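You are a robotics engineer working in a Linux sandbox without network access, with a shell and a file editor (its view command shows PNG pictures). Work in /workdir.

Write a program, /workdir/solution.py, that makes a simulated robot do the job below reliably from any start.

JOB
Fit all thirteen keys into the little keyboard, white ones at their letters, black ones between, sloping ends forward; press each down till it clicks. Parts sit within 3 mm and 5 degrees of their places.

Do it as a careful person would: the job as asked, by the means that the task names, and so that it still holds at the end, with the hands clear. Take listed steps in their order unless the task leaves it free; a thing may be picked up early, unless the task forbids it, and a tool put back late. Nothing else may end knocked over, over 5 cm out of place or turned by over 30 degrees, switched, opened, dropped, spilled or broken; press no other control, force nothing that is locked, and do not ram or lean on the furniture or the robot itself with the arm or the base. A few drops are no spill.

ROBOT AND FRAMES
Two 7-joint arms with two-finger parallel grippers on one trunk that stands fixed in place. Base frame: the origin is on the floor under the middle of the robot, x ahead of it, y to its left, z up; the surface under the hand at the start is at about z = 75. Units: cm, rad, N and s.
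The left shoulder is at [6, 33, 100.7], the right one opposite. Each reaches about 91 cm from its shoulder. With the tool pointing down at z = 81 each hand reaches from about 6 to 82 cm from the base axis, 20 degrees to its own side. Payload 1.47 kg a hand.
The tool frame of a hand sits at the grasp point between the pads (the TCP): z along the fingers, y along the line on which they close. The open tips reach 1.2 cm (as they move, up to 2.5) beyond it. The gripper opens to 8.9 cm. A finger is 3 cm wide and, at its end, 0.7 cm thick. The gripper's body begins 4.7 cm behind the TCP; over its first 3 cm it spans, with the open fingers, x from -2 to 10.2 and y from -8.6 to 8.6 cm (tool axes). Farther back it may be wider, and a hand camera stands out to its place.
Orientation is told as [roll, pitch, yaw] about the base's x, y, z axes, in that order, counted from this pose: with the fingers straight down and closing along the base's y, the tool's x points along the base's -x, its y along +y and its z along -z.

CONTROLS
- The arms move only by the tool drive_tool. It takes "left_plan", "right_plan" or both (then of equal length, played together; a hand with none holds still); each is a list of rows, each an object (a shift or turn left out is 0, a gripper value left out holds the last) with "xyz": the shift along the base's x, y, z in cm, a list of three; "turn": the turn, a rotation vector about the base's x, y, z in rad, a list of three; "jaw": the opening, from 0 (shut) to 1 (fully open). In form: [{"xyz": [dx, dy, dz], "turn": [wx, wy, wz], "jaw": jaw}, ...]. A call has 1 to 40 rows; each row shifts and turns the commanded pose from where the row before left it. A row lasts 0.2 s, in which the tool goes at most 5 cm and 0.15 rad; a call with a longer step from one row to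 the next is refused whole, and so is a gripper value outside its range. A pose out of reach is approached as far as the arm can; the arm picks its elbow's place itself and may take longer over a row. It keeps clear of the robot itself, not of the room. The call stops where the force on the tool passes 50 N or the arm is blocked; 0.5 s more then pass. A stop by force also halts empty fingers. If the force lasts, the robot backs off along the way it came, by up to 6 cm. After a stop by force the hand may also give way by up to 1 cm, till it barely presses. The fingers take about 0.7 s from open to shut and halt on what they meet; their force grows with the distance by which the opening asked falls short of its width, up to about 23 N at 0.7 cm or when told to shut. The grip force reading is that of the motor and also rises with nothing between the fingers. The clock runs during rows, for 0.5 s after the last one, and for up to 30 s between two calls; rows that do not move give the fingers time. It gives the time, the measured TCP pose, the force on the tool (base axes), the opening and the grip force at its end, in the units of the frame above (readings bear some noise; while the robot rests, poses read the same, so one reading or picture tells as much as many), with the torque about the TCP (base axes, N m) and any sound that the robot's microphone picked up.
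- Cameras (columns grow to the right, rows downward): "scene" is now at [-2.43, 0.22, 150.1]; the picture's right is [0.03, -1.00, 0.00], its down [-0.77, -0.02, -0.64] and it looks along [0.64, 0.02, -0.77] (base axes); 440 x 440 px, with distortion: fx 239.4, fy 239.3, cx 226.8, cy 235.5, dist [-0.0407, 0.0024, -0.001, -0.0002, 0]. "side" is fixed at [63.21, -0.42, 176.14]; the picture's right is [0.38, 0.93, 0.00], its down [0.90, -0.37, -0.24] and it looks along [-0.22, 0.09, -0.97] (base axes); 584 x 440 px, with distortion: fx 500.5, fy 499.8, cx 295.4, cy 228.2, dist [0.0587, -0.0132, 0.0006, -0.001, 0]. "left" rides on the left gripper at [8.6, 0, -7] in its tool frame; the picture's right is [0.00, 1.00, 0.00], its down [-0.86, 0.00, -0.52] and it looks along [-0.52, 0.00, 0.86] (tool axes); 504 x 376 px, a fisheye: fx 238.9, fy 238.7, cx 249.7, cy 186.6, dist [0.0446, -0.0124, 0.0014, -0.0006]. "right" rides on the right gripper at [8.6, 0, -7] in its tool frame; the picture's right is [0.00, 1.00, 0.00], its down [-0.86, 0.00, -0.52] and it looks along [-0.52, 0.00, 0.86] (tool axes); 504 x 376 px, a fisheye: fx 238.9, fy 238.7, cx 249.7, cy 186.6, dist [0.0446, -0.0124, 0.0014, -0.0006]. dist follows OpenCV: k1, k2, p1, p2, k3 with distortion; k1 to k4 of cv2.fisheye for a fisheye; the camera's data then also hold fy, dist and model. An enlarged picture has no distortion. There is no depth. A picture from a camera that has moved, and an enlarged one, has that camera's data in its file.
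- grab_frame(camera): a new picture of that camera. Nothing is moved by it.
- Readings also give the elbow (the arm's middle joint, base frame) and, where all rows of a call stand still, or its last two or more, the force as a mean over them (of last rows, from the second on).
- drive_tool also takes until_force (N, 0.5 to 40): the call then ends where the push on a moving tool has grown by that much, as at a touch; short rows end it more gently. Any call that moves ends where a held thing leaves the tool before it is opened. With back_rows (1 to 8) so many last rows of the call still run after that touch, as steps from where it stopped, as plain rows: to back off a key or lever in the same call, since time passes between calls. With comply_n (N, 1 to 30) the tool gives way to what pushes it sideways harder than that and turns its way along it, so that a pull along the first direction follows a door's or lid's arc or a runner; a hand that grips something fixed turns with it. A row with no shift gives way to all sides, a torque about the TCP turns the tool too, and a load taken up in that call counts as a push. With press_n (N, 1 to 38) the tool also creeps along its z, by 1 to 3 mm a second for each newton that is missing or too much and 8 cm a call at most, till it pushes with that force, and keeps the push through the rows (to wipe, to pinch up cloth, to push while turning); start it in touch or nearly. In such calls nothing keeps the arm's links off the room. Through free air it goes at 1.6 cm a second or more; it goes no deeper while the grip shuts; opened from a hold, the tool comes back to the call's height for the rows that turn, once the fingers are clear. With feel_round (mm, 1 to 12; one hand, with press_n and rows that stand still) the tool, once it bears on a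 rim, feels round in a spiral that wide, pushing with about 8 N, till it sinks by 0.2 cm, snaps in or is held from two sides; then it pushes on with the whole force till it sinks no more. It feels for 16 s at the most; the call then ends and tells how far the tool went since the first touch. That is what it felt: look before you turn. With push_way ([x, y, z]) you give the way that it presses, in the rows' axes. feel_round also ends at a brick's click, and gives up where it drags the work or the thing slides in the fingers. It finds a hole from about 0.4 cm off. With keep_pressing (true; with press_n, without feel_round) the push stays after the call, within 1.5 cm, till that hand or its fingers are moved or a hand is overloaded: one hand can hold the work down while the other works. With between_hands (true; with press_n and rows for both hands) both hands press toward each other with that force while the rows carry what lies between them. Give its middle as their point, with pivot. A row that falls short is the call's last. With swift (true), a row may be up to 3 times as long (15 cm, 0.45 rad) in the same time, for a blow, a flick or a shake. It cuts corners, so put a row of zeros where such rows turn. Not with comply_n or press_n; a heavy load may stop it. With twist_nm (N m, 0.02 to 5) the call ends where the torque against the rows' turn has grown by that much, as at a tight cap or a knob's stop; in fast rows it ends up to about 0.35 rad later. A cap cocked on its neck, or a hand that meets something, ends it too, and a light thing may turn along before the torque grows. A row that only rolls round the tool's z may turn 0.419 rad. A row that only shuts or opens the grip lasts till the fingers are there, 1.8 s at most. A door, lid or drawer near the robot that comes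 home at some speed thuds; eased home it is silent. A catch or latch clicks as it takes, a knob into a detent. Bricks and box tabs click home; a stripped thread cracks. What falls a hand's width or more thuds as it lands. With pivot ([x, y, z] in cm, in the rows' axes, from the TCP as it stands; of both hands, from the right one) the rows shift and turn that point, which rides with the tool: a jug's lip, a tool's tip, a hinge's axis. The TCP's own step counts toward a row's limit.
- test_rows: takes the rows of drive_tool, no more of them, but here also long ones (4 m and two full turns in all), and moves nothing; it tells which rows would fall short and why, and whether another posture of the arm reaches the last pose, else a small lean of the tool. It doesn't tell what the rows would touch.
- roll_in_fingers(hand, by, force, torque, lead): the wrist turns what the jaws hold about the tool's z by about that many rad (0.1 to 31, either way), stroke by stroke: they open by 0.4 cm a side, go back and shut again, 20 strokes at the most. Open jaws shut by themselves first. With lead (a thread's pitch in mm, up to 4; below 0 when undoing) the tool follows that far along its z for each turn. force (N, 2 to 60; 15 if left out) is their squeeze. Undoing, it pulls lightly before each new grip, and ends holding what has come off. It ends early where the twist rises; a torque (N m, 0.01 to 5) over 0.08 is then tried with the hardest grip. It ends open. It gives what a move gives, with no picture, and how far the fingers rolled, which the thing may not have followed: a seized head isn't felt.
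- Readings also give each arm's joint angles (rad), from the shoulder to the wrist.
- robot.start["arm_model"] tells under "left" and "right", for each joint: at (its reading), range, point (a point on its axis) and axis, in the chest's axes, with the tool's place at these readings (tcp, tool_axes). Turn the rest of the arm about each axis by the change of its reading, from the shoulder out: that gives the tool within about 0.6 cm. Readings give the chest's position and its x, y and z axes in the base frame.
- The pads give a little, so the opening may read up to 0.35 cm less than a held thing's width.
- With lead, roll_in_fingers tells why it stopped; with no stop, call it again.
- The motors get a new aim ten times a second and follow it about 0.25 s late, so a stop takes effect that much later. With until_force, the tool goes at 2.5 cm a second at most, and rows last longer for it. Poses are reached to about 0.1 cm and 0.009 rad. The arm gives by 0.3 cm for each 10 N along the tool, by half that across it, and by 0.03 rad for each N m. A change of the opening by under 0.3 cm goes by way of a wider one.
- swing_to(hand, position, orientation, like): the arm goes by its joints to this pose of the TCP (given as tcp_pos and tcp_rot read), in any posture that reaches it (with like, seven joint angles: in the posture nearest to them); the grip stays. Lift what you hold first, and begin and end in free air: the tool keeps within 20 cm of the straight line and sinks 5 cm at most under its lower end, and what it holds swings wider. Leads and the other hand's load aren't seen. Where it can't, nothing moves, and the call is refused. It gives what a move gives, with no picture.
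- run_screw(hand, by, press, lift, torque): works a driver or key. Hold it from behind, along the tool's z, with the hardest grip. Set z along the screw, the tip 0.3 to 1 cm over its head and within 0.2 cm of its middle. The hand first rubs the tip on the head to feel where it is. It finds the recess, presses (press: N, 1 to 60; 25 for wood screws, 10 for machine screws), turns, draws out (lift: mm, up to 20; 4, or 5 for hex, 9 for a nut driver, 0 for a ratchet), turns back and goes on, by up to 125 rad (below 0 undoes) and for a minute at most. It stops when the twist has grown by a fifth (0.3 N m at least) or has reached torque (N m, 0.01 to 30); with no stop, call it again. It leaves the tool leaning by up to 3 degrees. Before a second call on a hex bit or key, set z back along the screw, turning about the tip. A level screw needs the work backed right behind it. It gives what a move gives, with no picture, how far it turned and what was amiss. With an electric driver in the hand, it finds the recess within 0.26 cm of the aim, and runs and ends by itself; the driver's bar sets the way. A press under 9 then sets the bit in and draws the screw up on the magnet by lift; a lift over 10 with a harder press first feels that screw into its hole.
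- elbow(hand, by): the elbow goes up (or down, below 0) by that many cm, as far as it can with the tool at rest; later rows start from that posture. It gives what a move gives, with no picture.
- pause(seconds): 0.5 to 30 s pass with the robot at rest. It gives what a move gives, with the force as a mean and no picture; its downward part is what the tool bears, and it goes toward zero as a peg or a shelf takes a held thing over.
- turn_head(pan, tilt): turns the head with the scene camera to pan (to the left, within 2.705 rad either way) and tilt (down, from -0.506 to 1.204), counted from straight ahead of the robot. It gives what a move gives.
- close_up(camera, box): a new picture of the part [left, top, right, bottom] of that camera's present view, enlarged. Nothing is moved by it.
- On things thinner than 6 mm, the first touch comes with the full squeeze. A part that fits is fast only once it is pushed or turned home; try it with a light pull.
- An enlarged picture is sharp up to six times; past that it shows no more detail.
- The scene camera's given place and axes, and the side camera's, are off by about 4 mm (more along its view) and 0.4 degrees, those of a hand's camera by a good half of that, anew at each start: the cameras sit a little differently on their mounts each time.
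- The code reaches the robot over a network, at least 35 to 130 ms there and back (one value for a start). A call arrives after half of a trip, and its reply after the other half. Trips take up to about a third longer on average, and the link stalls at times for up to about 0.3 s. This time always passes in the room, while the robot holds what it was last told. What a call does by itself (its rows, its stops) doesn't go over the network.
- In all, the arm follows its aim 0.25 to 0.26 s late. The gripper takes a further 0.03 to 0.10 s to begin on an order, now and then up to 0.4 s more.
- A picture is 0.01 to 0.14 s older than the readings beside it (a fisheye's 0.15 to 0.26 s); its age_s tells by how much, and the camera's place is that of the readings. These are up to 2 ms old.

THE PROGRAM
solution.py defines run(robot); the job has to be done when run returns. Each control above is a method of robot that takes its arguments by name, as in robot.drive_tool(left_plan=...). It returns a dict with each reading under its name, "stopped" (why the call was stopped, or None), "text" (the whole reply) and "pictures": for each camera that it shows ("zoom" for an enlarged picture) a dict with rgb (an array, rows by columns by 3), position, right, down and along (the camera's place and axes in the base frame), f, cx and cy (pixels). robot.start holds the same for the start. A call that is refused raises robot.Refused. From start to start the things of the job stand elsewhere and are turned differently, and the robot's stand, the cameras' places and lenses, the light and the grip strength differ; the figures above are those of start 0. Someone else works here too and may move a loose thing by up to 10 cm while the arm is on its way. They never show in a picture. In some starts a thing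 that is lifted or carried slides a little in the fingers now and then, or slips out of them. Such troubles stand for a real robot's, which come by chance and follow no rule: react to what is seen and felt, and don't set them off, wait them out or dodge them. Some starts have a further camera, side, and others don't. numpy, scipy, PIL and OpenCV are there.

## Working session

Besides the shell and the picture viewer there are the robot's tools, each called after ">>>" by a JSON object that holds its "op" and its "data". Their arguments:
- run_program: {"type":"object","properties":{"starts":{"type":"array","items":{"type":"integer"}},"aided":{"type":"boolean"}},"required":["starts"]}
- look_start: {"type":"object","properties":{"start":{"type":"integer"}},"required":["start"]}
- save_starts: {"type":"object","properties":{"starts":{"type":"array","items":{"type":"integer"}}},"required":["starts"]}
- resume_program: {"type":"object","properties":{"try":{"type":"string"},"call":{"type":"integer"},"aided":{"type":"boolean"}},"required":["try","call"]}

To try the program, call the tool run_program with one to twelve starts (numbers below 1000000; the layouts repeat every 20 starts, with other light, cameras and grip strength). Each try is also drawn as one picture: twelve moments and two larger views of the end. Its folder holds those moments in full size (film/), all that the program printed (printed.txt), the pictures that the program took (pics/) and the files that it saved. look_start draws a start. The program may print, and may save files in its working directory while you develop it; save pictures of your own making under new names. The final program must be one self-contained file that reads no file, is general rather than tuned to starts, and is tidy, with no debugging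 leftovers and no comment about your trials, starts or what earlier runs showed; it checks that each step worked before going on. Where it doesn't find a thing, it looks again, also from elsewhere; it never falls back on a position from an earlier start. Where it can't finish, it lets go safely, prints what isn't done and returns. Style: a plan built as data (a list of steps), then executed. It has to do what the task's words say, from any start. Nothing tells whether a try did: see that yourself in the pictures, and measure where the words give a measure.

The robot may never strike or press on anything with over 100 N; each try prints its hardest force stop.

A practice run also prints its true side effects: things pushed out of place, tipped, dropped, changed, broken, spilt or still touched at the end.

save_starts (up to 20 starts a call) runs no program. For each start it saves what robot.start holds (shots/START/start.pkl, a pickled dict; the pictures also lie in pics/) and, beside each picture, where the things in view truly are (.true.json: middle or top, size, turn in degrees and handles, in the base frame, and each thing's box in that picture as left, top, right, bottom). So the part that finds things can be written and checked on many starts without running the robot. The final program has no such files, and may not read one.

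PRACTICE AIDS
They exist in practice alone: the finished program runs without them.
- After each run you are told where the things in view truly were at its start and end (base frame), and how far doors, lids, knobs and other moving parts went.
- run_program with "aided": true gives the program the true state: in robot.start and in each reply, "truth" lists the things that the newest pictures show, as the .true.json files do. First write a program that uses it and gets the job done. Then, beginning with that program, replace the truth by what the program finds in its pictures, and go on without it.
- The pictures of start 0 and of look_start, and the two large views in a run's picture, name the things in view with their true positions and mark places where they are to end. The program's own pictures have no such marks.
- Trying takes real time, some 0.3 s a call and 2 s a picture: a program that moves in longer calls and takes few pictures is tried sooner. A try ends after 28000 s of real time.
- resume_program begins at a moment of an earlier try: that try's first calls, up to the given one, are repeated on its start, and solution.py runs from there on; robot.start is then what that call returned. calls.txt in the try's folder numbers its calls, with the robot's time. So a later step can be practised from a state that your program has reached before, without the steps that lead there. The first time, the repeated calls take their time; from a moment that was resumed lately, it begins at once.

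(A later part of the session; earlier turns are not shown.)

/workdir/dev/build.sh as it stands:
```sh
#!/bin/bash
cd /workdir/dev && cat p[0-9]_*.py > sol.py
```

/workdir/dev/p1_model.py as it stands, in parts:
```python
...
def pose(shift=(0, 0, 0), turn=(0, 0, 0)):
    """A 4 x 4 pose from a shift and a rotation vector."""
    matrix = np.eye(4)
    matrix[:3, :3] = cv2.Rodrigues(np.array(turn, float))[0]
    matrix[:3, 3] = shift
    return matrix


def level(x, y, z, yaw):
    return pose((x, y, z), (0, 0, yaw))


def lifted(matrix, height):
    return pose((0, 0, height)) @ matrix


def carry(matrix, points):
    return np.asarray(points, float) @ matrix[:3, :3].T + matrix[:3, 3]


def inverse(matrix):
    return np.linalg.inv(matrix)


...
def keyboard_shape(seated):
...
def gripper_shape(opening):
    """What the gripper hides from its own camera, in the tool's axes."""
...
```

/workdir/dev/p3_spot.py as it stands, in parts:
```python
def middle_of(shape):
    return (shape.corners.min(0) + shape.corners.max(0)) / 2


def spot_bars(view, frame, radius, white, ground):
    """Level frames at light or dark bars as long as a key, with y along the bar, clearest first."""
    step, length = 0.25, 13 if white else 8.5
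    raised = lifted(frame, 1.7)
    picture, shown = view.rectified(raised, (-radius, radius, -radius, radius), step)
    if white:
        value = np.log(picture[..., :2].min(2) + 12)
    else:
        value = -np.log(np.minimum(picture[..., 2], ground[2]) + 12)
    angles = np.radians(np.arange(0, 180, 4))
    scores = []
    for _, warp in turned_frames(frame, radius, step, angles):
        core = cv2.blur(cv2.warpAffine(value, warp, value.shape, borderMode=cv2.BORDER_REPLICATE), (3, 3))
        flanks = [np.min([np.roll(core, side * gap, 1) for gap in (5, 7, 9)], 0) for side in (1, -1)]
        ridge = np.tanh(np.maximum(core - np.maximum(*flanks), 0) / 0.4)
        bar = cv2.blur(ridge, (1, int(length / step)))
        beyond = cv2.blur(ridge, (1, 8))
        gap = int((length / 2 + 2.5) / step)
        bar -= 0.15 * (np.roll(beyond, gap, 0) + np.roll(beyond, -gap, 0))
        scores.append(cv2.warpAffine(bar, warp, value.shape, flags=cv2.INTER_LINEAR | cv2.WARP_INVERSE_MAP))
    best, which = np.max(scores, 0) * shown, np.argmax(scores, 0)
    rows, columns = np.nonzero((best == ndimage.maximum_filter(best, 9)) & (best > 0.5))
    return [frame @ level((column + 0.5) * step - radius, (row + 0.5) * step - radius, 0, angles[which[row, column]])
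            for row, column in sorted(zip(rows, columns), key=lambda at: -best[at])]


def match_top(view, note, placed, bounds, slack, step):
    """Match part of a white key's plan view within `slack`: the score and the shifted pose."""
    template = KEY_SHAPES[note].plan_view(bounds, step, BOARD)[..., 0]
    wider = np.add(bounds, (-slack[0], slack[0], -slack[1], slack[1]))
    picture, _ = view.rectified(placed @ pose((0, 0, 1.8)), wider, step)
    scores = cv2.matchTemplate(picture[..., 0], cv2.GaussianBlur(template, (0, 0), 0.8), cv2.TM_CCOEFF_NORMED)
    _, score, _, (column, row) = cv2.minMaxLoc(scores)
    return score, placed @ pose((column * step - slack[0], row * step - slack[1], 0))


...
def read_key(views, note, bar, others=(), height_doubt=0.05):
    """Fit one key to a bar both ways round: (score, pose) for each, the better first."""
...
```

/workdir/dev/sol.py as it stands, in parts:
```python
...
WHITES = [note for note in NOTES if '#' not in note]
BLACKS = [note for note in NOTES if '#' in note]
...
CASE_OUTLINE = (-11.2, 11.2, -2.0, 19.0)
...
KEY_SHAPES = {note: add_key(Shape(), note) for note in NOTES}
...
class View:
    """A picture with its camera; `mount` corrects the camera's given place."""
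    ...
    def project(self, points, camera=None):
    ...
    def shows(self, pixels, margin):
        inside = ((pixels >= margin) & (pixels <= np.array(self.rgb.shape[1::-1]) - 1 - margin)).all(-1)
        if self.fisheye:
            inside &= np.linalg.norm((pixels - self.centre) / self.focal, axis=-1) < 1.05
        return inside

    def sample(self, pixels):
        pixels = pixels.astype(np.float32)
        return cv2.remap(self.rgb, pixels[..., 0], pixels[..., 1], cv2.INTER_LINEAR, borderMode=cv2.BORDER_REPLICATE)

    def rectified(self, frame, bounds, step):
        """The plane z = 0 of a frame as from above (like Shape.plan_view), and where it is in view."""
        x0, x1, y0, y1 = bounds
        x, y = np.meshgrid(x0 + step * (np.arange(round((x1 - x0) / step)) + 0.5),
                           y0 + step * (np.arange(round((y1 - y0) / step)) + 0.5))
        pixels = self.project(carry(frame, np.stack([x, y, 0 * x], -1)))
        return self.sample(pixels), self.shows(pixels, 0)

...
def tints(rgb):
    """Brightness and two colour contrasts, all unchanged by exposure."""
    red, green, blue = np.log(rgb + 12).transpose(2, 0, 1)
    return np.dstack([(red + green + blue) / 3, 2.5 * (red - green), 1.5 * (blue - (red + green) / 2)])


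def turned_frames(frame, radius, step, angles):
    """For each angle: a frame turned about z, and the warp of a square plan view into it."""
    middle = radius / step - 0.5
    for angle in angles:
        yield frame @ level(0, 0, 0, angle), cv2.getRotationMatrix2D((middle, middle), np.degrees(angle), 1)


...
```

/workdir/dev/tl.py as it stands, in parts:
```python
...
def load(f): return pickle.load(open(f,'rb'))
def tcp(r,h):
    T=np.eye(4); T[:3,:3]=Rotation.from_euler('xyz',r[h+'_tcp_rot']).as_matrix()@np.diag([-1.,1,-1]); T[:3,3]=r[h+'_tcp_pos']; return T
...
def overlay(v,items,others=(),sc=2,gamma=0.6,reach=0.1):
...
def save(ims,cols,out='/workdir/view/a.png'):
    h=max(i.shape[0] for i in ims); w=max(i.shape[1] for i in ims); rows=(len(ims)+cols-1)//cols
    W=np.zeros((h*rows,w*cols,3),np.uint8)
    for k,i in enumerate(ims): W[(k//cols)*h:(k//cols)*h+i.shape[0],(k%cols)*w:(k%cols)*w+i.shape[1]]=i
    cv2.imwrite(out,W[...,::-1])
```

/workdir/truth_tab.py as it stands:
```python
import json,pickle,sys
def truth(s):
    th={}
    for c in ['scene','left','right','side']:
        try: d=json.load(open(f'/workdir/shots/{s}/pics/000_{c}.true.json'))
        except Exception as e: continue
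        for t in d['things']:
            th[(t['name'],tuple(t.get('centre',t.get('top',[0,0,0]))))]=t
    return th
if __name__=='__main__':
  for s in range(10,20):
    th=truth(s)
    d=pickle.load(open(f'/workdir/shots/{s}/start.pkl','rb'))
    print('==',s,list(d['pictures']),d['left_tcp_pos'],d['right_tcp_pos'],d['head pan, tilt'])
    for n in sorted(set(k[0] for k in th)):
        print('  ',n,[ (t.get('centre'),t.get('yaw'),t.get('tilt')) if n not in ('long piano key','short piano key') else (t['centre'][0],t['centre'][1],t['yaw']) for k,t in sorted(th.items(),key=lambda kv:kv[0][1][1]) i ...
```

```bash
cd /workdir/dev && python3 - <<'EOF'
s=open('p3_spot.py').read()
a=s.index('def spot_bars'); b=s.index('def match_top')
new='''def footprint(shape, placed):
    return cv2.convexHull(carry(placed, shape.corners)[:, :2].astype(np.float32))


def depth_inside(polygon, point):
    """How far a point lies inside a polygon; below zero outside."""
    return cv2.pointPolygonTest(polygon, (float(point[0]), float(point[1])), True)


def overlap(first, second):
    return cv2.intersectConvexConvex(first, second)[0]


def board_colour(view, keyboard):
    """The colour of the board close round the keyboard, or None where too little of it shows."""
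    left, right, front, back = CASE_OUTLINE
    picture, shown = view.rectified(keyboard, (left - 5, right + 5, front - 5, back + 5), 0.5)
    shown[10:-10, 10:-10] = False
    if shown.sum() < 100:
        return None
    blueness = tints(picture)[..., 2][shown]
    return np.median(picture[shown][blueness >= np.percentile(blueness, 70)], axis=0)


def board_points(view, keyboard):
    """Points round the board-coloured area on which the keyboard stands."""
    step, radius, ground = 0.5, 60, board_colour(view, keyboard)
    if ground is None:
        return np.zeros((0, 2))
    frame = keyboard @ pose((0, np.mean(CASE_OUTLINE[2:]), 0))
    picture, shown = view.rectified(frame, (-radius, radius, -radius, radius), step)
    unlike = np.abs(tints(picture) - tints(ground[None, None]))
    alike = shown & (unlike[..., 0] < 0.6) & (np.hypot(unlike[..., 1], unlike[..., 2]) < 0.25)
    labels, _ = ndimage.label(ndimage.binary_opening(alike, np.ones((3, 3))))
    near = slice(int((radius - 16) / step), int((radius + 16) / step))
    rows, columns = np.nonzero((labels > 0) & np.isin(labels, labels[near, near]))
    return carry(frame, np.c_[(columns + 0.5) * step - radius, (rows + 0.5) * step - radius, 0 * rows])[:, :2]


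def spot_bars(view, frame, radius, white, ground):
    """Level frames at light or dark bars as long as a key, with y along the bar, clearest first."""
    step, length = 0.25, 13 if white else 8.5
    picture, shown = view.rectified(lifted(frame, 1.7), (-radius, radius, -radius, radius), step)
    if white:
        value = np.log(np.maximum(picture[..., :2].min(2), ground[0]) + 12)
    else:
        value = -np.log(np.minimum(picture[..., 2], 0.9 * ground[2]) + 12)
    angles = np.radians(np.arange(0, 180, 4))
    scores = []
    for _, warp in turned_frames(frame, radius, step, angles):
        core = cv2.blur(cv2.warpAffine(value, warp, value.shape, borderMode=cv2.BORDER_REPLICATE), (3, 3))
        flanks = [np.min([np.roll(core, side * gap, 1) for gap in (5, 7, 9)], 0) for side in (1, -1)]
        ridge = np.tanh(np.maximum(core - np.maximum(*flanks), 0) / 0.4)
        beyond, gap = cv2.blur(ridge, (1, 8)), int((length / 2 + 2.5) / step)
        bar = cv2.blur(ridge, (1, int(length / step))) - 0.15 * (np.roll(beyond, gap, 0) + np.roll(beyond, -gap, 0))
        scores.append(cv2.warpAffine(bar, warp, value.shape, flags=cv2.INTER_LINEAR | cv2.WARP_INVERSE_MAP))
    best, which = np.max(scores, 0) * shown, np.argmax(scores, 0)
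    rows, columns = np.nonzero((best == ndimage.maximum_filter(best, 5)) & (best > 0.35))
    return [frame @ level((column + 0.5) * step - radius, (row + 0.5) * step - radius, 0, angles[which[row, column]])
            for row, column in sorted(zip(rows, columns), key=lambda at: -best[at])]


def darkness(view, placed, ground):
    """1 where a black key's outline is filled with something dark, 0 where it is as light as the board."""
    x, y, z = np.meshgrid((-0.3, 0, 0.3), np.arange(0.8, 8.5, 0.5), (0.8, 1.6, 2.4))
    inside = view.sample(view.project(carry(placed, np.stack([x, y, z], -1).reshape(1, -1, 3))))
    return float(np.clip((1 - np.median(inside[..., 2]) / ground[2]) / 0.35, 0, 1))


'''
open('p3_spot.py','w').write(s[:a]+new+s[b:])
EOF
./build.sh && cat > t4.py <<'EOF'
from tl import *
ims=[]; KB=keyboard_shape(set())
for s in map(int,sys.argv[1:]):
    d=load(f'/workdir/shots/{s}/start.pkl'); th=truth(s); kb=[t for k,t in th.items() if k[0]=='little keyboard'][0]
    K=level(*kb['centre'][:2],75.8,np.radians(kb['yaw']))@pose((0,-8.5,0))
    vs={c:View(d['pictures'][c],clutter=[(gripper_shape(8.9),tcp(d,c))]) for c in ('left','right')}
    hull=cv2.convexHull(np.vstack([board_points(v,K) for v in vs.values()]).astype(np.float32))
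    line=f"{s} hull {hull.min(0)[0].round()} {hull.max(0)[0].round()}"
    for c,sg in [('left',1),('right',-1)]:
        v=vs[c]; t=time.time(); g=board_colour(v,K)
        fr=pose((kb['centre'][0],kb['centre'][1]+sg*24,75.8)); items=[]; good=[]; bad=[]; taken=[footprint(KB,K)]; nb=0
        for white in (True,False):
            bars=spot_bars(v,fr,26,white,g)
            for b in bars:
                if depth_inside(hull,b[:2,3])<-2 or any(depth_inside(p,b[:2,3])>-0.5 for p in taken): continue
                nb+=1
                notes=WHITES if white else BLACKS[:1]
                rs=[(read_key([v],n,b,height_doubt=0.4),n) for n in notes]; rs.sort(key=lambda r:-r[0][0][0])
                (sc,T),n=rs[0][0][0],rs[0][1]
                if not white: sc*=darkness(v,T,g)
                cen=carry(T,middle_of(KEY_SHAPES[n]))
                tt=min([t for k,t in th.items() if k[0]==('long' if white else 'short')+' piano key'],key=lambda t:np.linalg.norm(cen[:2]-t['centre'][:2]))
                e=np.linalg.norm(cen[:2]-tt['centre'][:2])
                if sc>0.75: taken.append(footprint(KEY_SHAPES[n],T)); items.append((KEY_SHAPES[n],T))
                (good if e<1.5 else bad).append(round(sc*100)*(1 if white else -1))
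        line+=f" | {nb} {time.time()-t:.1f}s {good} bad {[b for b in bad if abs(b)>60]}"
        ims.append(overlay(v,items,sc=1.3))
    print(line)
save(ims[:9],3)
EOF
python3 t4.py $(seq 0 19)
```

```text
0 hull [ 35. -40.] [64. 46.] | 42 4.4s [96, 97, 92, 97, -100, -97] bad [64, 61, 61, 65, 61, -61, -83, -94, -61, -62, -67] | 43 2.5s [94, 98, 98, 98, -91, -80, -93] bad [61, -68, -73, -61, -67, -79, -61]
1 hull [ 35. -40.] [64. 46.] | 29 3.1s [88, 89, 91, 92, -100, -100] bad [62, 64, 61, -69, -63, -80] | 55 4.3s [98, 93, 98, 97, -97, -100, -98] bad [62, 61, 64, 62, -88, -73, -70, -69, -63, -73, -63]
2 hull [ 30. -50.] [59. 35.] | 36 3.6s [89, 88, 88, 90, 51, -100, -100] bad [63, 62, 62, 63, 62, -62, -70, -68, -70] | 58 3.7s [90, 95, 97, 97, -100, -99, -94] bad [-90, -62, -69, -72, -73]
3 hull [ 39. -45.] [69. 41.] | 40 3.3s [94, 91, 87, 91, -87, -99] bad [-70, -69, -89, -63, -72] | 51 3.8s [95, 89, 97, 95, -100, -100, -100] bad [61, 62, 62, 61, 64, 61, 61, -62, -65, -70, -70, -80, -63, -63, -72, -63, -70]
4 hull [ 40. -51.] [69. 36.] | 41 4.2s [92, 90, 88, 86, 23, -98, -91] bad [] | 44 4.1s [90, 85, 84, 82, -100, -100, -100] bad [-80, -66, -67, -68, -68, -61]
5 hull [ 45. -40.] [74. 46.] | 50 4.9s [91, 91, 86, 84, -92, -95] bad [-100, -66] | 66 4.9s [89, 96, 96, 91, -97, -94, -100] bad [-73, -63, -61, -61, -92, -70, -61, -79, -67]
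6 hull [ 40. -45.] [69. 41.] | 39 3.2s [92, 87, 91, 87, -100, -100] bad [-67, -77, -64, -61, -61] | 51 3.3s [87, 95, 94, 91, 30, -100, -90, -99] bad [61, 61, -66, -76, -74, -70, -71, -64, -70]
7 hull [ 35. -40.] [64. 46.] | 35 3.9s [93, 89, 93, 93, -100, -100] bad [61, 63, 62, 62, -80, -80, -86] | 57 4.4s [93, 90, 93, 84, -100, -100, -100] bad [62, 61, 62, 62, -63, -61, -61, -72, -73, -73, -62, -70]
8 hull [ 35. -40.] [64. 45.] | 33 3.3s [90, 86, 92, 90, -76, -100] bad [61, 63, -78, -74, -61, -72, -71] | 47 4.3s [93, 92, 91, 82, -100, -100, -100] bad [61, 62, 61, -81, -84, -78]
9 hull [ 34. -39.] [64. 46.] | 41 4.1s [94, 93, 90, 93, -64, -100] bad [61, -78, -77, -62, -73, -71] | 49 4.3s [92, 92, 83, 88, -100, -100, -94] bad [61, 63, 62, 62, 62, -69, -62, -66, -64, -73, -65, -80, -66]
10 hull [ 24. -45.] [54. 41.] | 37 4.7s [95, 45, 64, 43, 45, 64, 70, 85, -100, -100] bad [-71] | 50 3.1s [83, 89, 91, 92, -100, -92, -100] bad [62, 61, 61, 62, -83, -70]
11 hull [ 26. -41.] [54. 46.] | 34 3.7s [81, 52, 69, 69, 52, 62, 41, 46, -100, -100] bad [62, -92, -90, -70] | 31 2.0s [68, 53, 53, 59, 44, 56, -93, -88, -84] bad []
12 hull [ 45. -45.] [73. 40.] | 43 4.1s [94, 93, 94, 94, -100, -100] bad [-72, -95, -65, -62, -69] | 47 2.8s [90, 86, 94, 94, -95, -100, -96] bad [62, 61, -70, -63, -66, -74, -78]
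13 hull [ 25. -50.] [54. 36.] | 38 3.7s [69, 69, 67, 69, 90, 59, 59, 82, -100, -100] bad [68, 63, -78, -74] | 40 2.9s [92, 95, 97, 96, -93, -93, -99] bad [65, -61, -79, -82]
14 hull [ 30. -55.] [59. 31.] | 28 3.2s [95, 96, 96, 97, -100, -100] bad [] | 43 3.2s [92, 96, 96, 96, -89, -67, -100] bad [62, -76, -66, -62, -80, -63, -80]
15 hull [ 45. -50.] [74. 35.] | 62 4.3s [93, 96, 95, 94, -93, -100] bad [-78, -81, -65, -62, -62, -77, -63, -70, -70, -70] | 61 4.7s [90, 89, 85, 89, 40, -100, -100, -95] bad [63, -65, -66, -68, -74, -67, -63, -62, -76, -63, -63, -62]
16 hull [ 35. -45.] [64. 41.] | 40 4.1s [92, 92, 94, 95, -100, -100] bad [63, 62, 61, 62, 62, 61, 63, -86, -70, -83, -63, -92, -61] | 38 2.5s [89, 90, 96, 96, -97, -93, -95] bad [62, -66, -64, -92, -68, -62]
17 hull [ 30. -35.] [59. 51.] | 36 3.4s [96, 95, 96, 95, -100, -97] bad [-90] | 38 2.8s [85, 90, 92, 91, -91, -99, -100] bad [61, -70, -72, -75, -63, -69]
18 hull [ 35. -40.] [64. 46.] | 39 4.1s [96, 98, 96, 98, 38, -100, -68] bad [-61, -63] | 45 3.4s [88, 95, 92, 96, -80, -77, -87] bad [61, 61, 63, -83, -83, -71, -87, -63, -87]
19 hull [ 39. -44.] [69. 41.] | 36 3.4s [92, 89, 91, 90, -75, -98] bad [61, 61, 61, 64, 62, 61, 61, 61, -70, -75, -85, -78, -63, -69] | 66 4.8s [91, 90, 85, 93, -100, -100, -97] bad [61, -73, -85, -77, -63, -61, -63, -63, -75]
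```

```bash
cd /workdir/dev && cat > t5.py <<'EOF'
from tl import *
ims=[]; KB=keyboard_shape(set())
for s,c,sg in [(0,'right',-1),(15,'left',1),(18,'right',-1),(19,'left',1),(14,'right',-1),(9,'left',1)]:
    d=load(f'/workdir/shots/{s}/start.pkl'); th=truth(s); kb=[t for k,t in th.items() if k[0]=='little keyboard'][0]
    K=level(*kb['centre'][:2],75.8,np.radians(kb['yaw']))@pose((0,-8.5,0))
    v=View(d['pictures'][c],clutter=[(gripper_shape(8.9),tcp(d,c))]); g=board_colour(v,K)
    fr=pose((kb['centre'][0],kb['centre'][1]+sg*24,75.8))
    im,_=v.rectified(lifted(fr,1.7),(-26,26,-26,26),0.1); im=(255*(im/255)**0.6).astype(np.uint8)
    for i,b in enumerate(spot_bars(v,fr,26,False,g)[:14]):
        e=(carry(inverse(fr)@b,[(0,-4,0),(0,4,0)])[:,:2]+26)*10
        cv2.line(im,tuple(e[0].astype(int)),tuple(e[1].astype(int)),(255,255,0),1); cv2.putText(im,str(i),tuple(e[0].astype(int)),0,0.5,(255,0,0),1)
    ims.append(im); print(g)
save(ims,3)
EOF
python3 t5.py
```

```text
[70.918 82.305 96.561]
[59.095 66.488 74.792]
[52.004 57.5   64.032]
[49.107 57.735 67.709]
[53.36  61.215 73.988]
[41.759 50.349 60.507]
```

View /workdir/view/a.png

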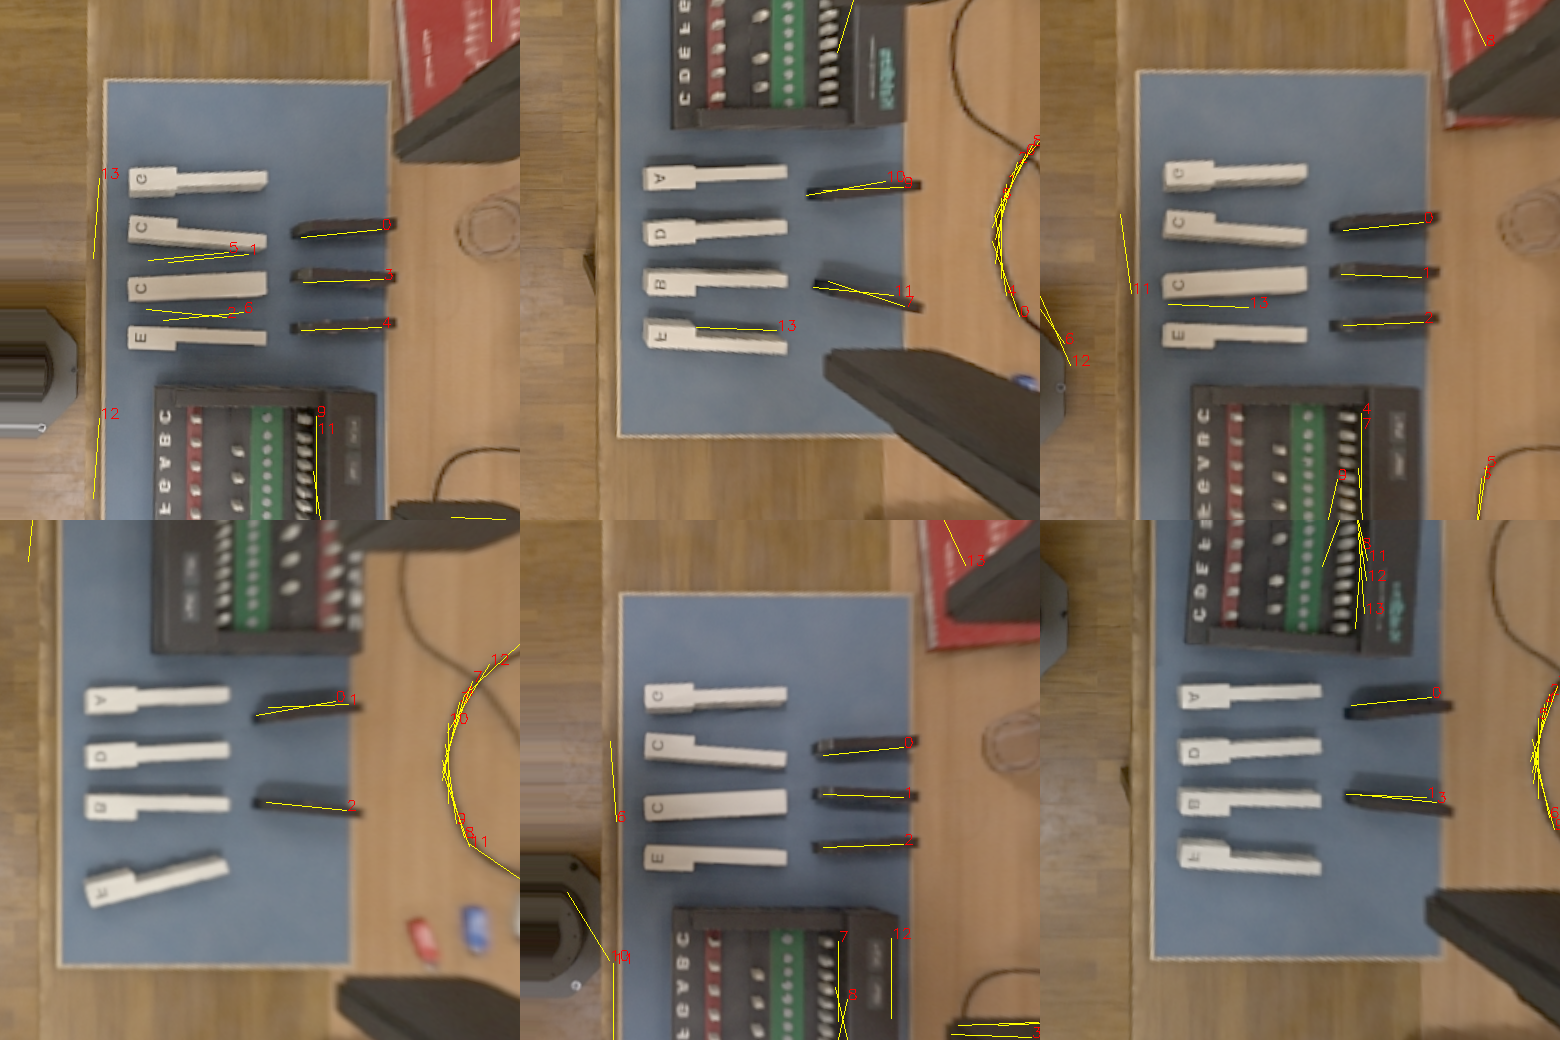

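```bash
cd /workdir/dev && python3 - <<'EOF'
s=open('p3_spot.py').read()
a=s.index('def spot_bars'); b=s.index('def match_top')
new='''def likeness(rgb, white, ground):
    """From 0 to 1, how much each pixel looks like a white or a black key; shadows keep the board's tint."""
    if white:
        return np.clip((rgb.min(2) / ground[2] - 1) / 0.6, 0, 1)
    unlike = np.linalg.norm((tints(rgb) - tints(ground[None, None]))[..., 1:], axis=2)
    return np.clip(unlike / 0.3 - 0.2, 0, 1) * np.clip((1.5 - rgb[..., 0] / ground[0]) / 0.5, 0, 1)


def spot_bars(view, frame, radius, white, ground):
    """Level frames at light or dark bars as long as a key, with y along the bar, clearest first."""
    step, length = 0.25, 13.75 if white else 9.75
    picture, shown = view.rectified(lifted(frame, 1.7), (-radius, radius, -radius, radius), step)
    value = (likeness(cv2.blur(picture, (2, 2)), white, ground) * shown).astype(np.float32)
    angles = np.radians(np.arange(0, 180, 3))
    scores = []
    for _, warp in turned_frames(frame, radius, step, angles):
        core = cv2.GaussianBlur(cv2.warpAffine(value, warp, value.shape), (0, 0), 1.5)
        flanks = [np.min([np.roll(core, side * gap, 1) for gap in (6, 8, 10)], 0) for side in (1, -1)]
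        bar = cv2.blur(core - np.maximum(*flanks), (1, int(length / step)))
        scores.append(cv2.warpAffine(bar, warp, value.shape, flags=cv2.INTER_LINEAR | cv2.WARP_INVERSE_MAP))
    best, which = np.max(scores, 0), np.argmax(scores, 0)
    rows, columns = np.nonzero((best == ndimage.maximum_filter(best, 7)) & (best > 0.4))
    return [frame @ level((column + 0.5) * step - radius, (row + 0.5) * step - radius, 0, angles[which[row, column]])
            for row, column in sorted(zip(rows, columns), key=lambda at: -best[at])]


def filling(view, note, placed, ground):
    """How much more a key's outline is filled with the key's colour than the rim round it."""
    corners = view.project(carry(placed, KEY_SHAPES[note].corners))
    rim = 2 * int(0.5 * view.focal[0] / np.linalg.norm(placed[:3, 3] - view.camera[:3, 3])) + 3
    inside = cv2.fillConvexPoly(np.zeros(view.rgb.shape[:2], np.uint8), cv2.convexHull(corners.round().astype(np.int32)), 1)
    around = cv2.dilate(inside, np.ones((rim, rim), np.uint8)) - inside
    value = likeness(cv2.blur(view.rgb, (2, 2)), note in WHITES, ground)
    return float(value[inside > 0].mean() - value[around > 0].mean()) if around.any() else 0.0


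'''
open('p3_spot.py','w').write(s[:a]+new+s[b:])
s=open('t4.py').read()
s=s.replace("if not white: sc*=darkness(v,T,g)","if not white: sc=(sc+min(1,filling(v,n,T,g)/0.7))/2")
open('t4.py','w').write(s)
EOF
./build.sh && python3 t4.py $(seq 0 19) | sed 's/hull[^|]*//'
```

```text
0 | 6 0.7s [97, 97, 96, 91, -97, -99] bad [] | 5 0.4s [94, -90, -90, -89] bad []
1 | 8 0.9s [91, 92, 89, 89, -92, -95] bad [61, -64] | 9 0.8s [98, 93, 98, 97, -99, -97, -94] bad []
2 | 6 0.7s [88, 87, 89, 90, -98, -94] bad [] | 9 0.9s [90, 97, 95, 97, -95, -100, -95] bad [-76]
3 | 6 0.7s [94, 91, 91, 87, -100, -85] bad [] | 13 0.9s [89, 95, 97, 95, -100, -100, -99] bad [-64]
4 | 8 0.8s [92, 90, 88, 86, -99, -86] bad [] | 12 0.8s [90, 82, 86, 84, -99, -96, -96] bad []
5 | 6 0.7s [91, 86, 91, 85, -97, -90] bad [] | 9 0.8s [88, 96, 96, 91, -93, -99, -94] bad []
6 | 6 0.8s [87, 91, 87, 92, -98, -99] bad [] | 8 0.8s [87, 94, 94, 91, -90, -100, -99] bad []
7 | 7 0.8s [93, 89, 93, 93, -97, -90] bad [] | 8 0.8s [93, 84, 93, 89, -100, -97, -98] bad []
8 | 6 0.8s [89, 86, 92, 90, -99, -88] bad [] | 8 0.9s [94, 91, 92, 82, -88, -100, -100] bad []
9 | 9 0.9s [93, 90, 93, 94, -100, -50] bad [] | 9 0.8s [92, 88, 91, 83, -96, -91, -93] bad []
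10 | 6 0.7s [85, 45, 62, 96, -100, -100] bad [] | 11 0.8s [83, 89, 91, 92, -100, -92, -98] bad [-79]
11 | 10 1.1s [69, 56, 46, 46, 82, -98, -100] bad [] | 8 0.8s [59, 72, 57, -92, -97, -89] bad []
12 | 6 0.7s [94, 93, 94, 94, -98, -97] bad [] | 6 0.5s [90, 87, -91, -92, -91] bad []
13 | 6 0.7s [82, 71, 67, 90, -100, -100] bad [] | 8 0.8s [92, 95, 97, 96, -87, -89, -86] bad []
14 | 6 0.8s [97, 96, 95, 96, -100, -100] bad [] | 7 0.8s [92, 97, 96, 96, -92, -68, -93] bad []
15 | 9 0.9s [94, 93, 96, 95, -99, -90] bad [-74] | 10 0.9s [90, 89, 85, 89, -93, -93, -92] bad []
16 | 6 0.9s [91, 93, 95, 94, -100, -94] bad [] | 10 0.8s [89, 90, 96, -98, -95, -94] bad [-65]
17 | 6 0.8s [96, 96, 95, 94, -93, -98] bad [] | 6 0.4s [85, -97, -91, -88] bad []
18 | 6 0.8s [96, 96, 98, 98, -100, -78] bad [] | 7 0.8s [88, 96, 95, 92, -98, -92, -91] bad []
19 | 7 1.0s [91, 88, 92, 90, -98, -77] bad [] | 11 0.9s [85, 93, 91, 91, -97, -100, -98] bad []
```

```bash
cd /workdir/dev && sed -i 's|return np.clip((rgb.min(2) / ground\[2\] - 1) / 0.6, 0, 1)|return np.clip((rgb[..., :2].min(2) / ground[0] - 1.25) / 0.6, 0, 1)|' p3_spot.py && ./build.sh && sed -i 's/if sc>0.75: taken.append(footprint(KEY_SHAPES\[n\],T)); items.append((KEY_SHAPES\[n\],T))/if sc>0.75: taken.append(footprint(KEY_SHAPES[n],T))\n                if not white and (sc>0.7 and e>1.5 or e<1.5 and sc<0.8):\n                    im=overlay(v,[(KEY_SHAPES[n],T)],sc=4,gamma=0.5); u=(v.project(cen)*4).astype(int); im=np.pad(im,((250,250),(250,250),(0,0))); ims.append(im[u[1]+50:u[1]+450,u[0]+100:u[0]+400])/; /ims.append(overlay(v,items/d; s/save(ims\[:9\],3)/save(ims[:12],6)/' t4.py && python3 t4.py 0 2 9 10 12 14 15 16 17 18 19 | sed 's/hull[^|]*//'
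```

```text
0 | 8 1.0s [97, 97, 96, 91, -97, -99] bad [] | 8 0.8s [94, 98, 98, 98, -90, -90, -89] bad []
2 | 10 1.3s [88, 87, 89, 90, -98, -94] bad [61] | 9 0.8s [97, 90, 95, 97, -95, -100, -95] bad [-76]
9 | 10 1.1s [93, 90, 94, 93, -100, -50] bad [61] | 11 1.0s [92, 88, 83, 91, -96, -91, -93] bad [62]
10 | 6 0.7s [45, 85, 62, 96, -100, -100] bad [] | 11 0.9s [91, 83, 89, 92, -100, -92, -98] bad [-79]
12 | 7 0.9s [94, 93, 94, 94, -98, -97] bad [] | 8 0.8s [94, 90, 87, 94, -91, -92, -91] bad []
14 | 14 1.8s [96, 95, 97, 96, -100, -100] bad [66] | 11 1.3s [92, 96, 97, 96, -92, -68, -93] bad []
15 | 11 1.1s [94, 93, 96, 95, -99, -90] bad [-74] | 20 2.2s [90, 85, 89, 89, -93, -93, -92] bad []
16 | 9 1.2s [93, 91, 94, 95, -100, -94] bad [61] | 11 0.9s [96, 89, 90, 96, -98, -95, -94] bad [-65]
17 | 11 1.3s [96, 96, 95, 95, -93, -98] bad [] | 9 0.8s [85, 90, 92, 92, -97, -91, -88] bad []
18 | 14 1.9s [96, 96, 98, 98, -100, -78] bad [] | 11 1.3s [96, 88, 95, 92, -98, -92, -91] bad [61]
19 | 14 1.7s [92, 91, 89, 90, -98, -77] bad [62, 61, 63] | 14 1.2s [93, 85, 91, 91, -97, -100, -98] bad []
```

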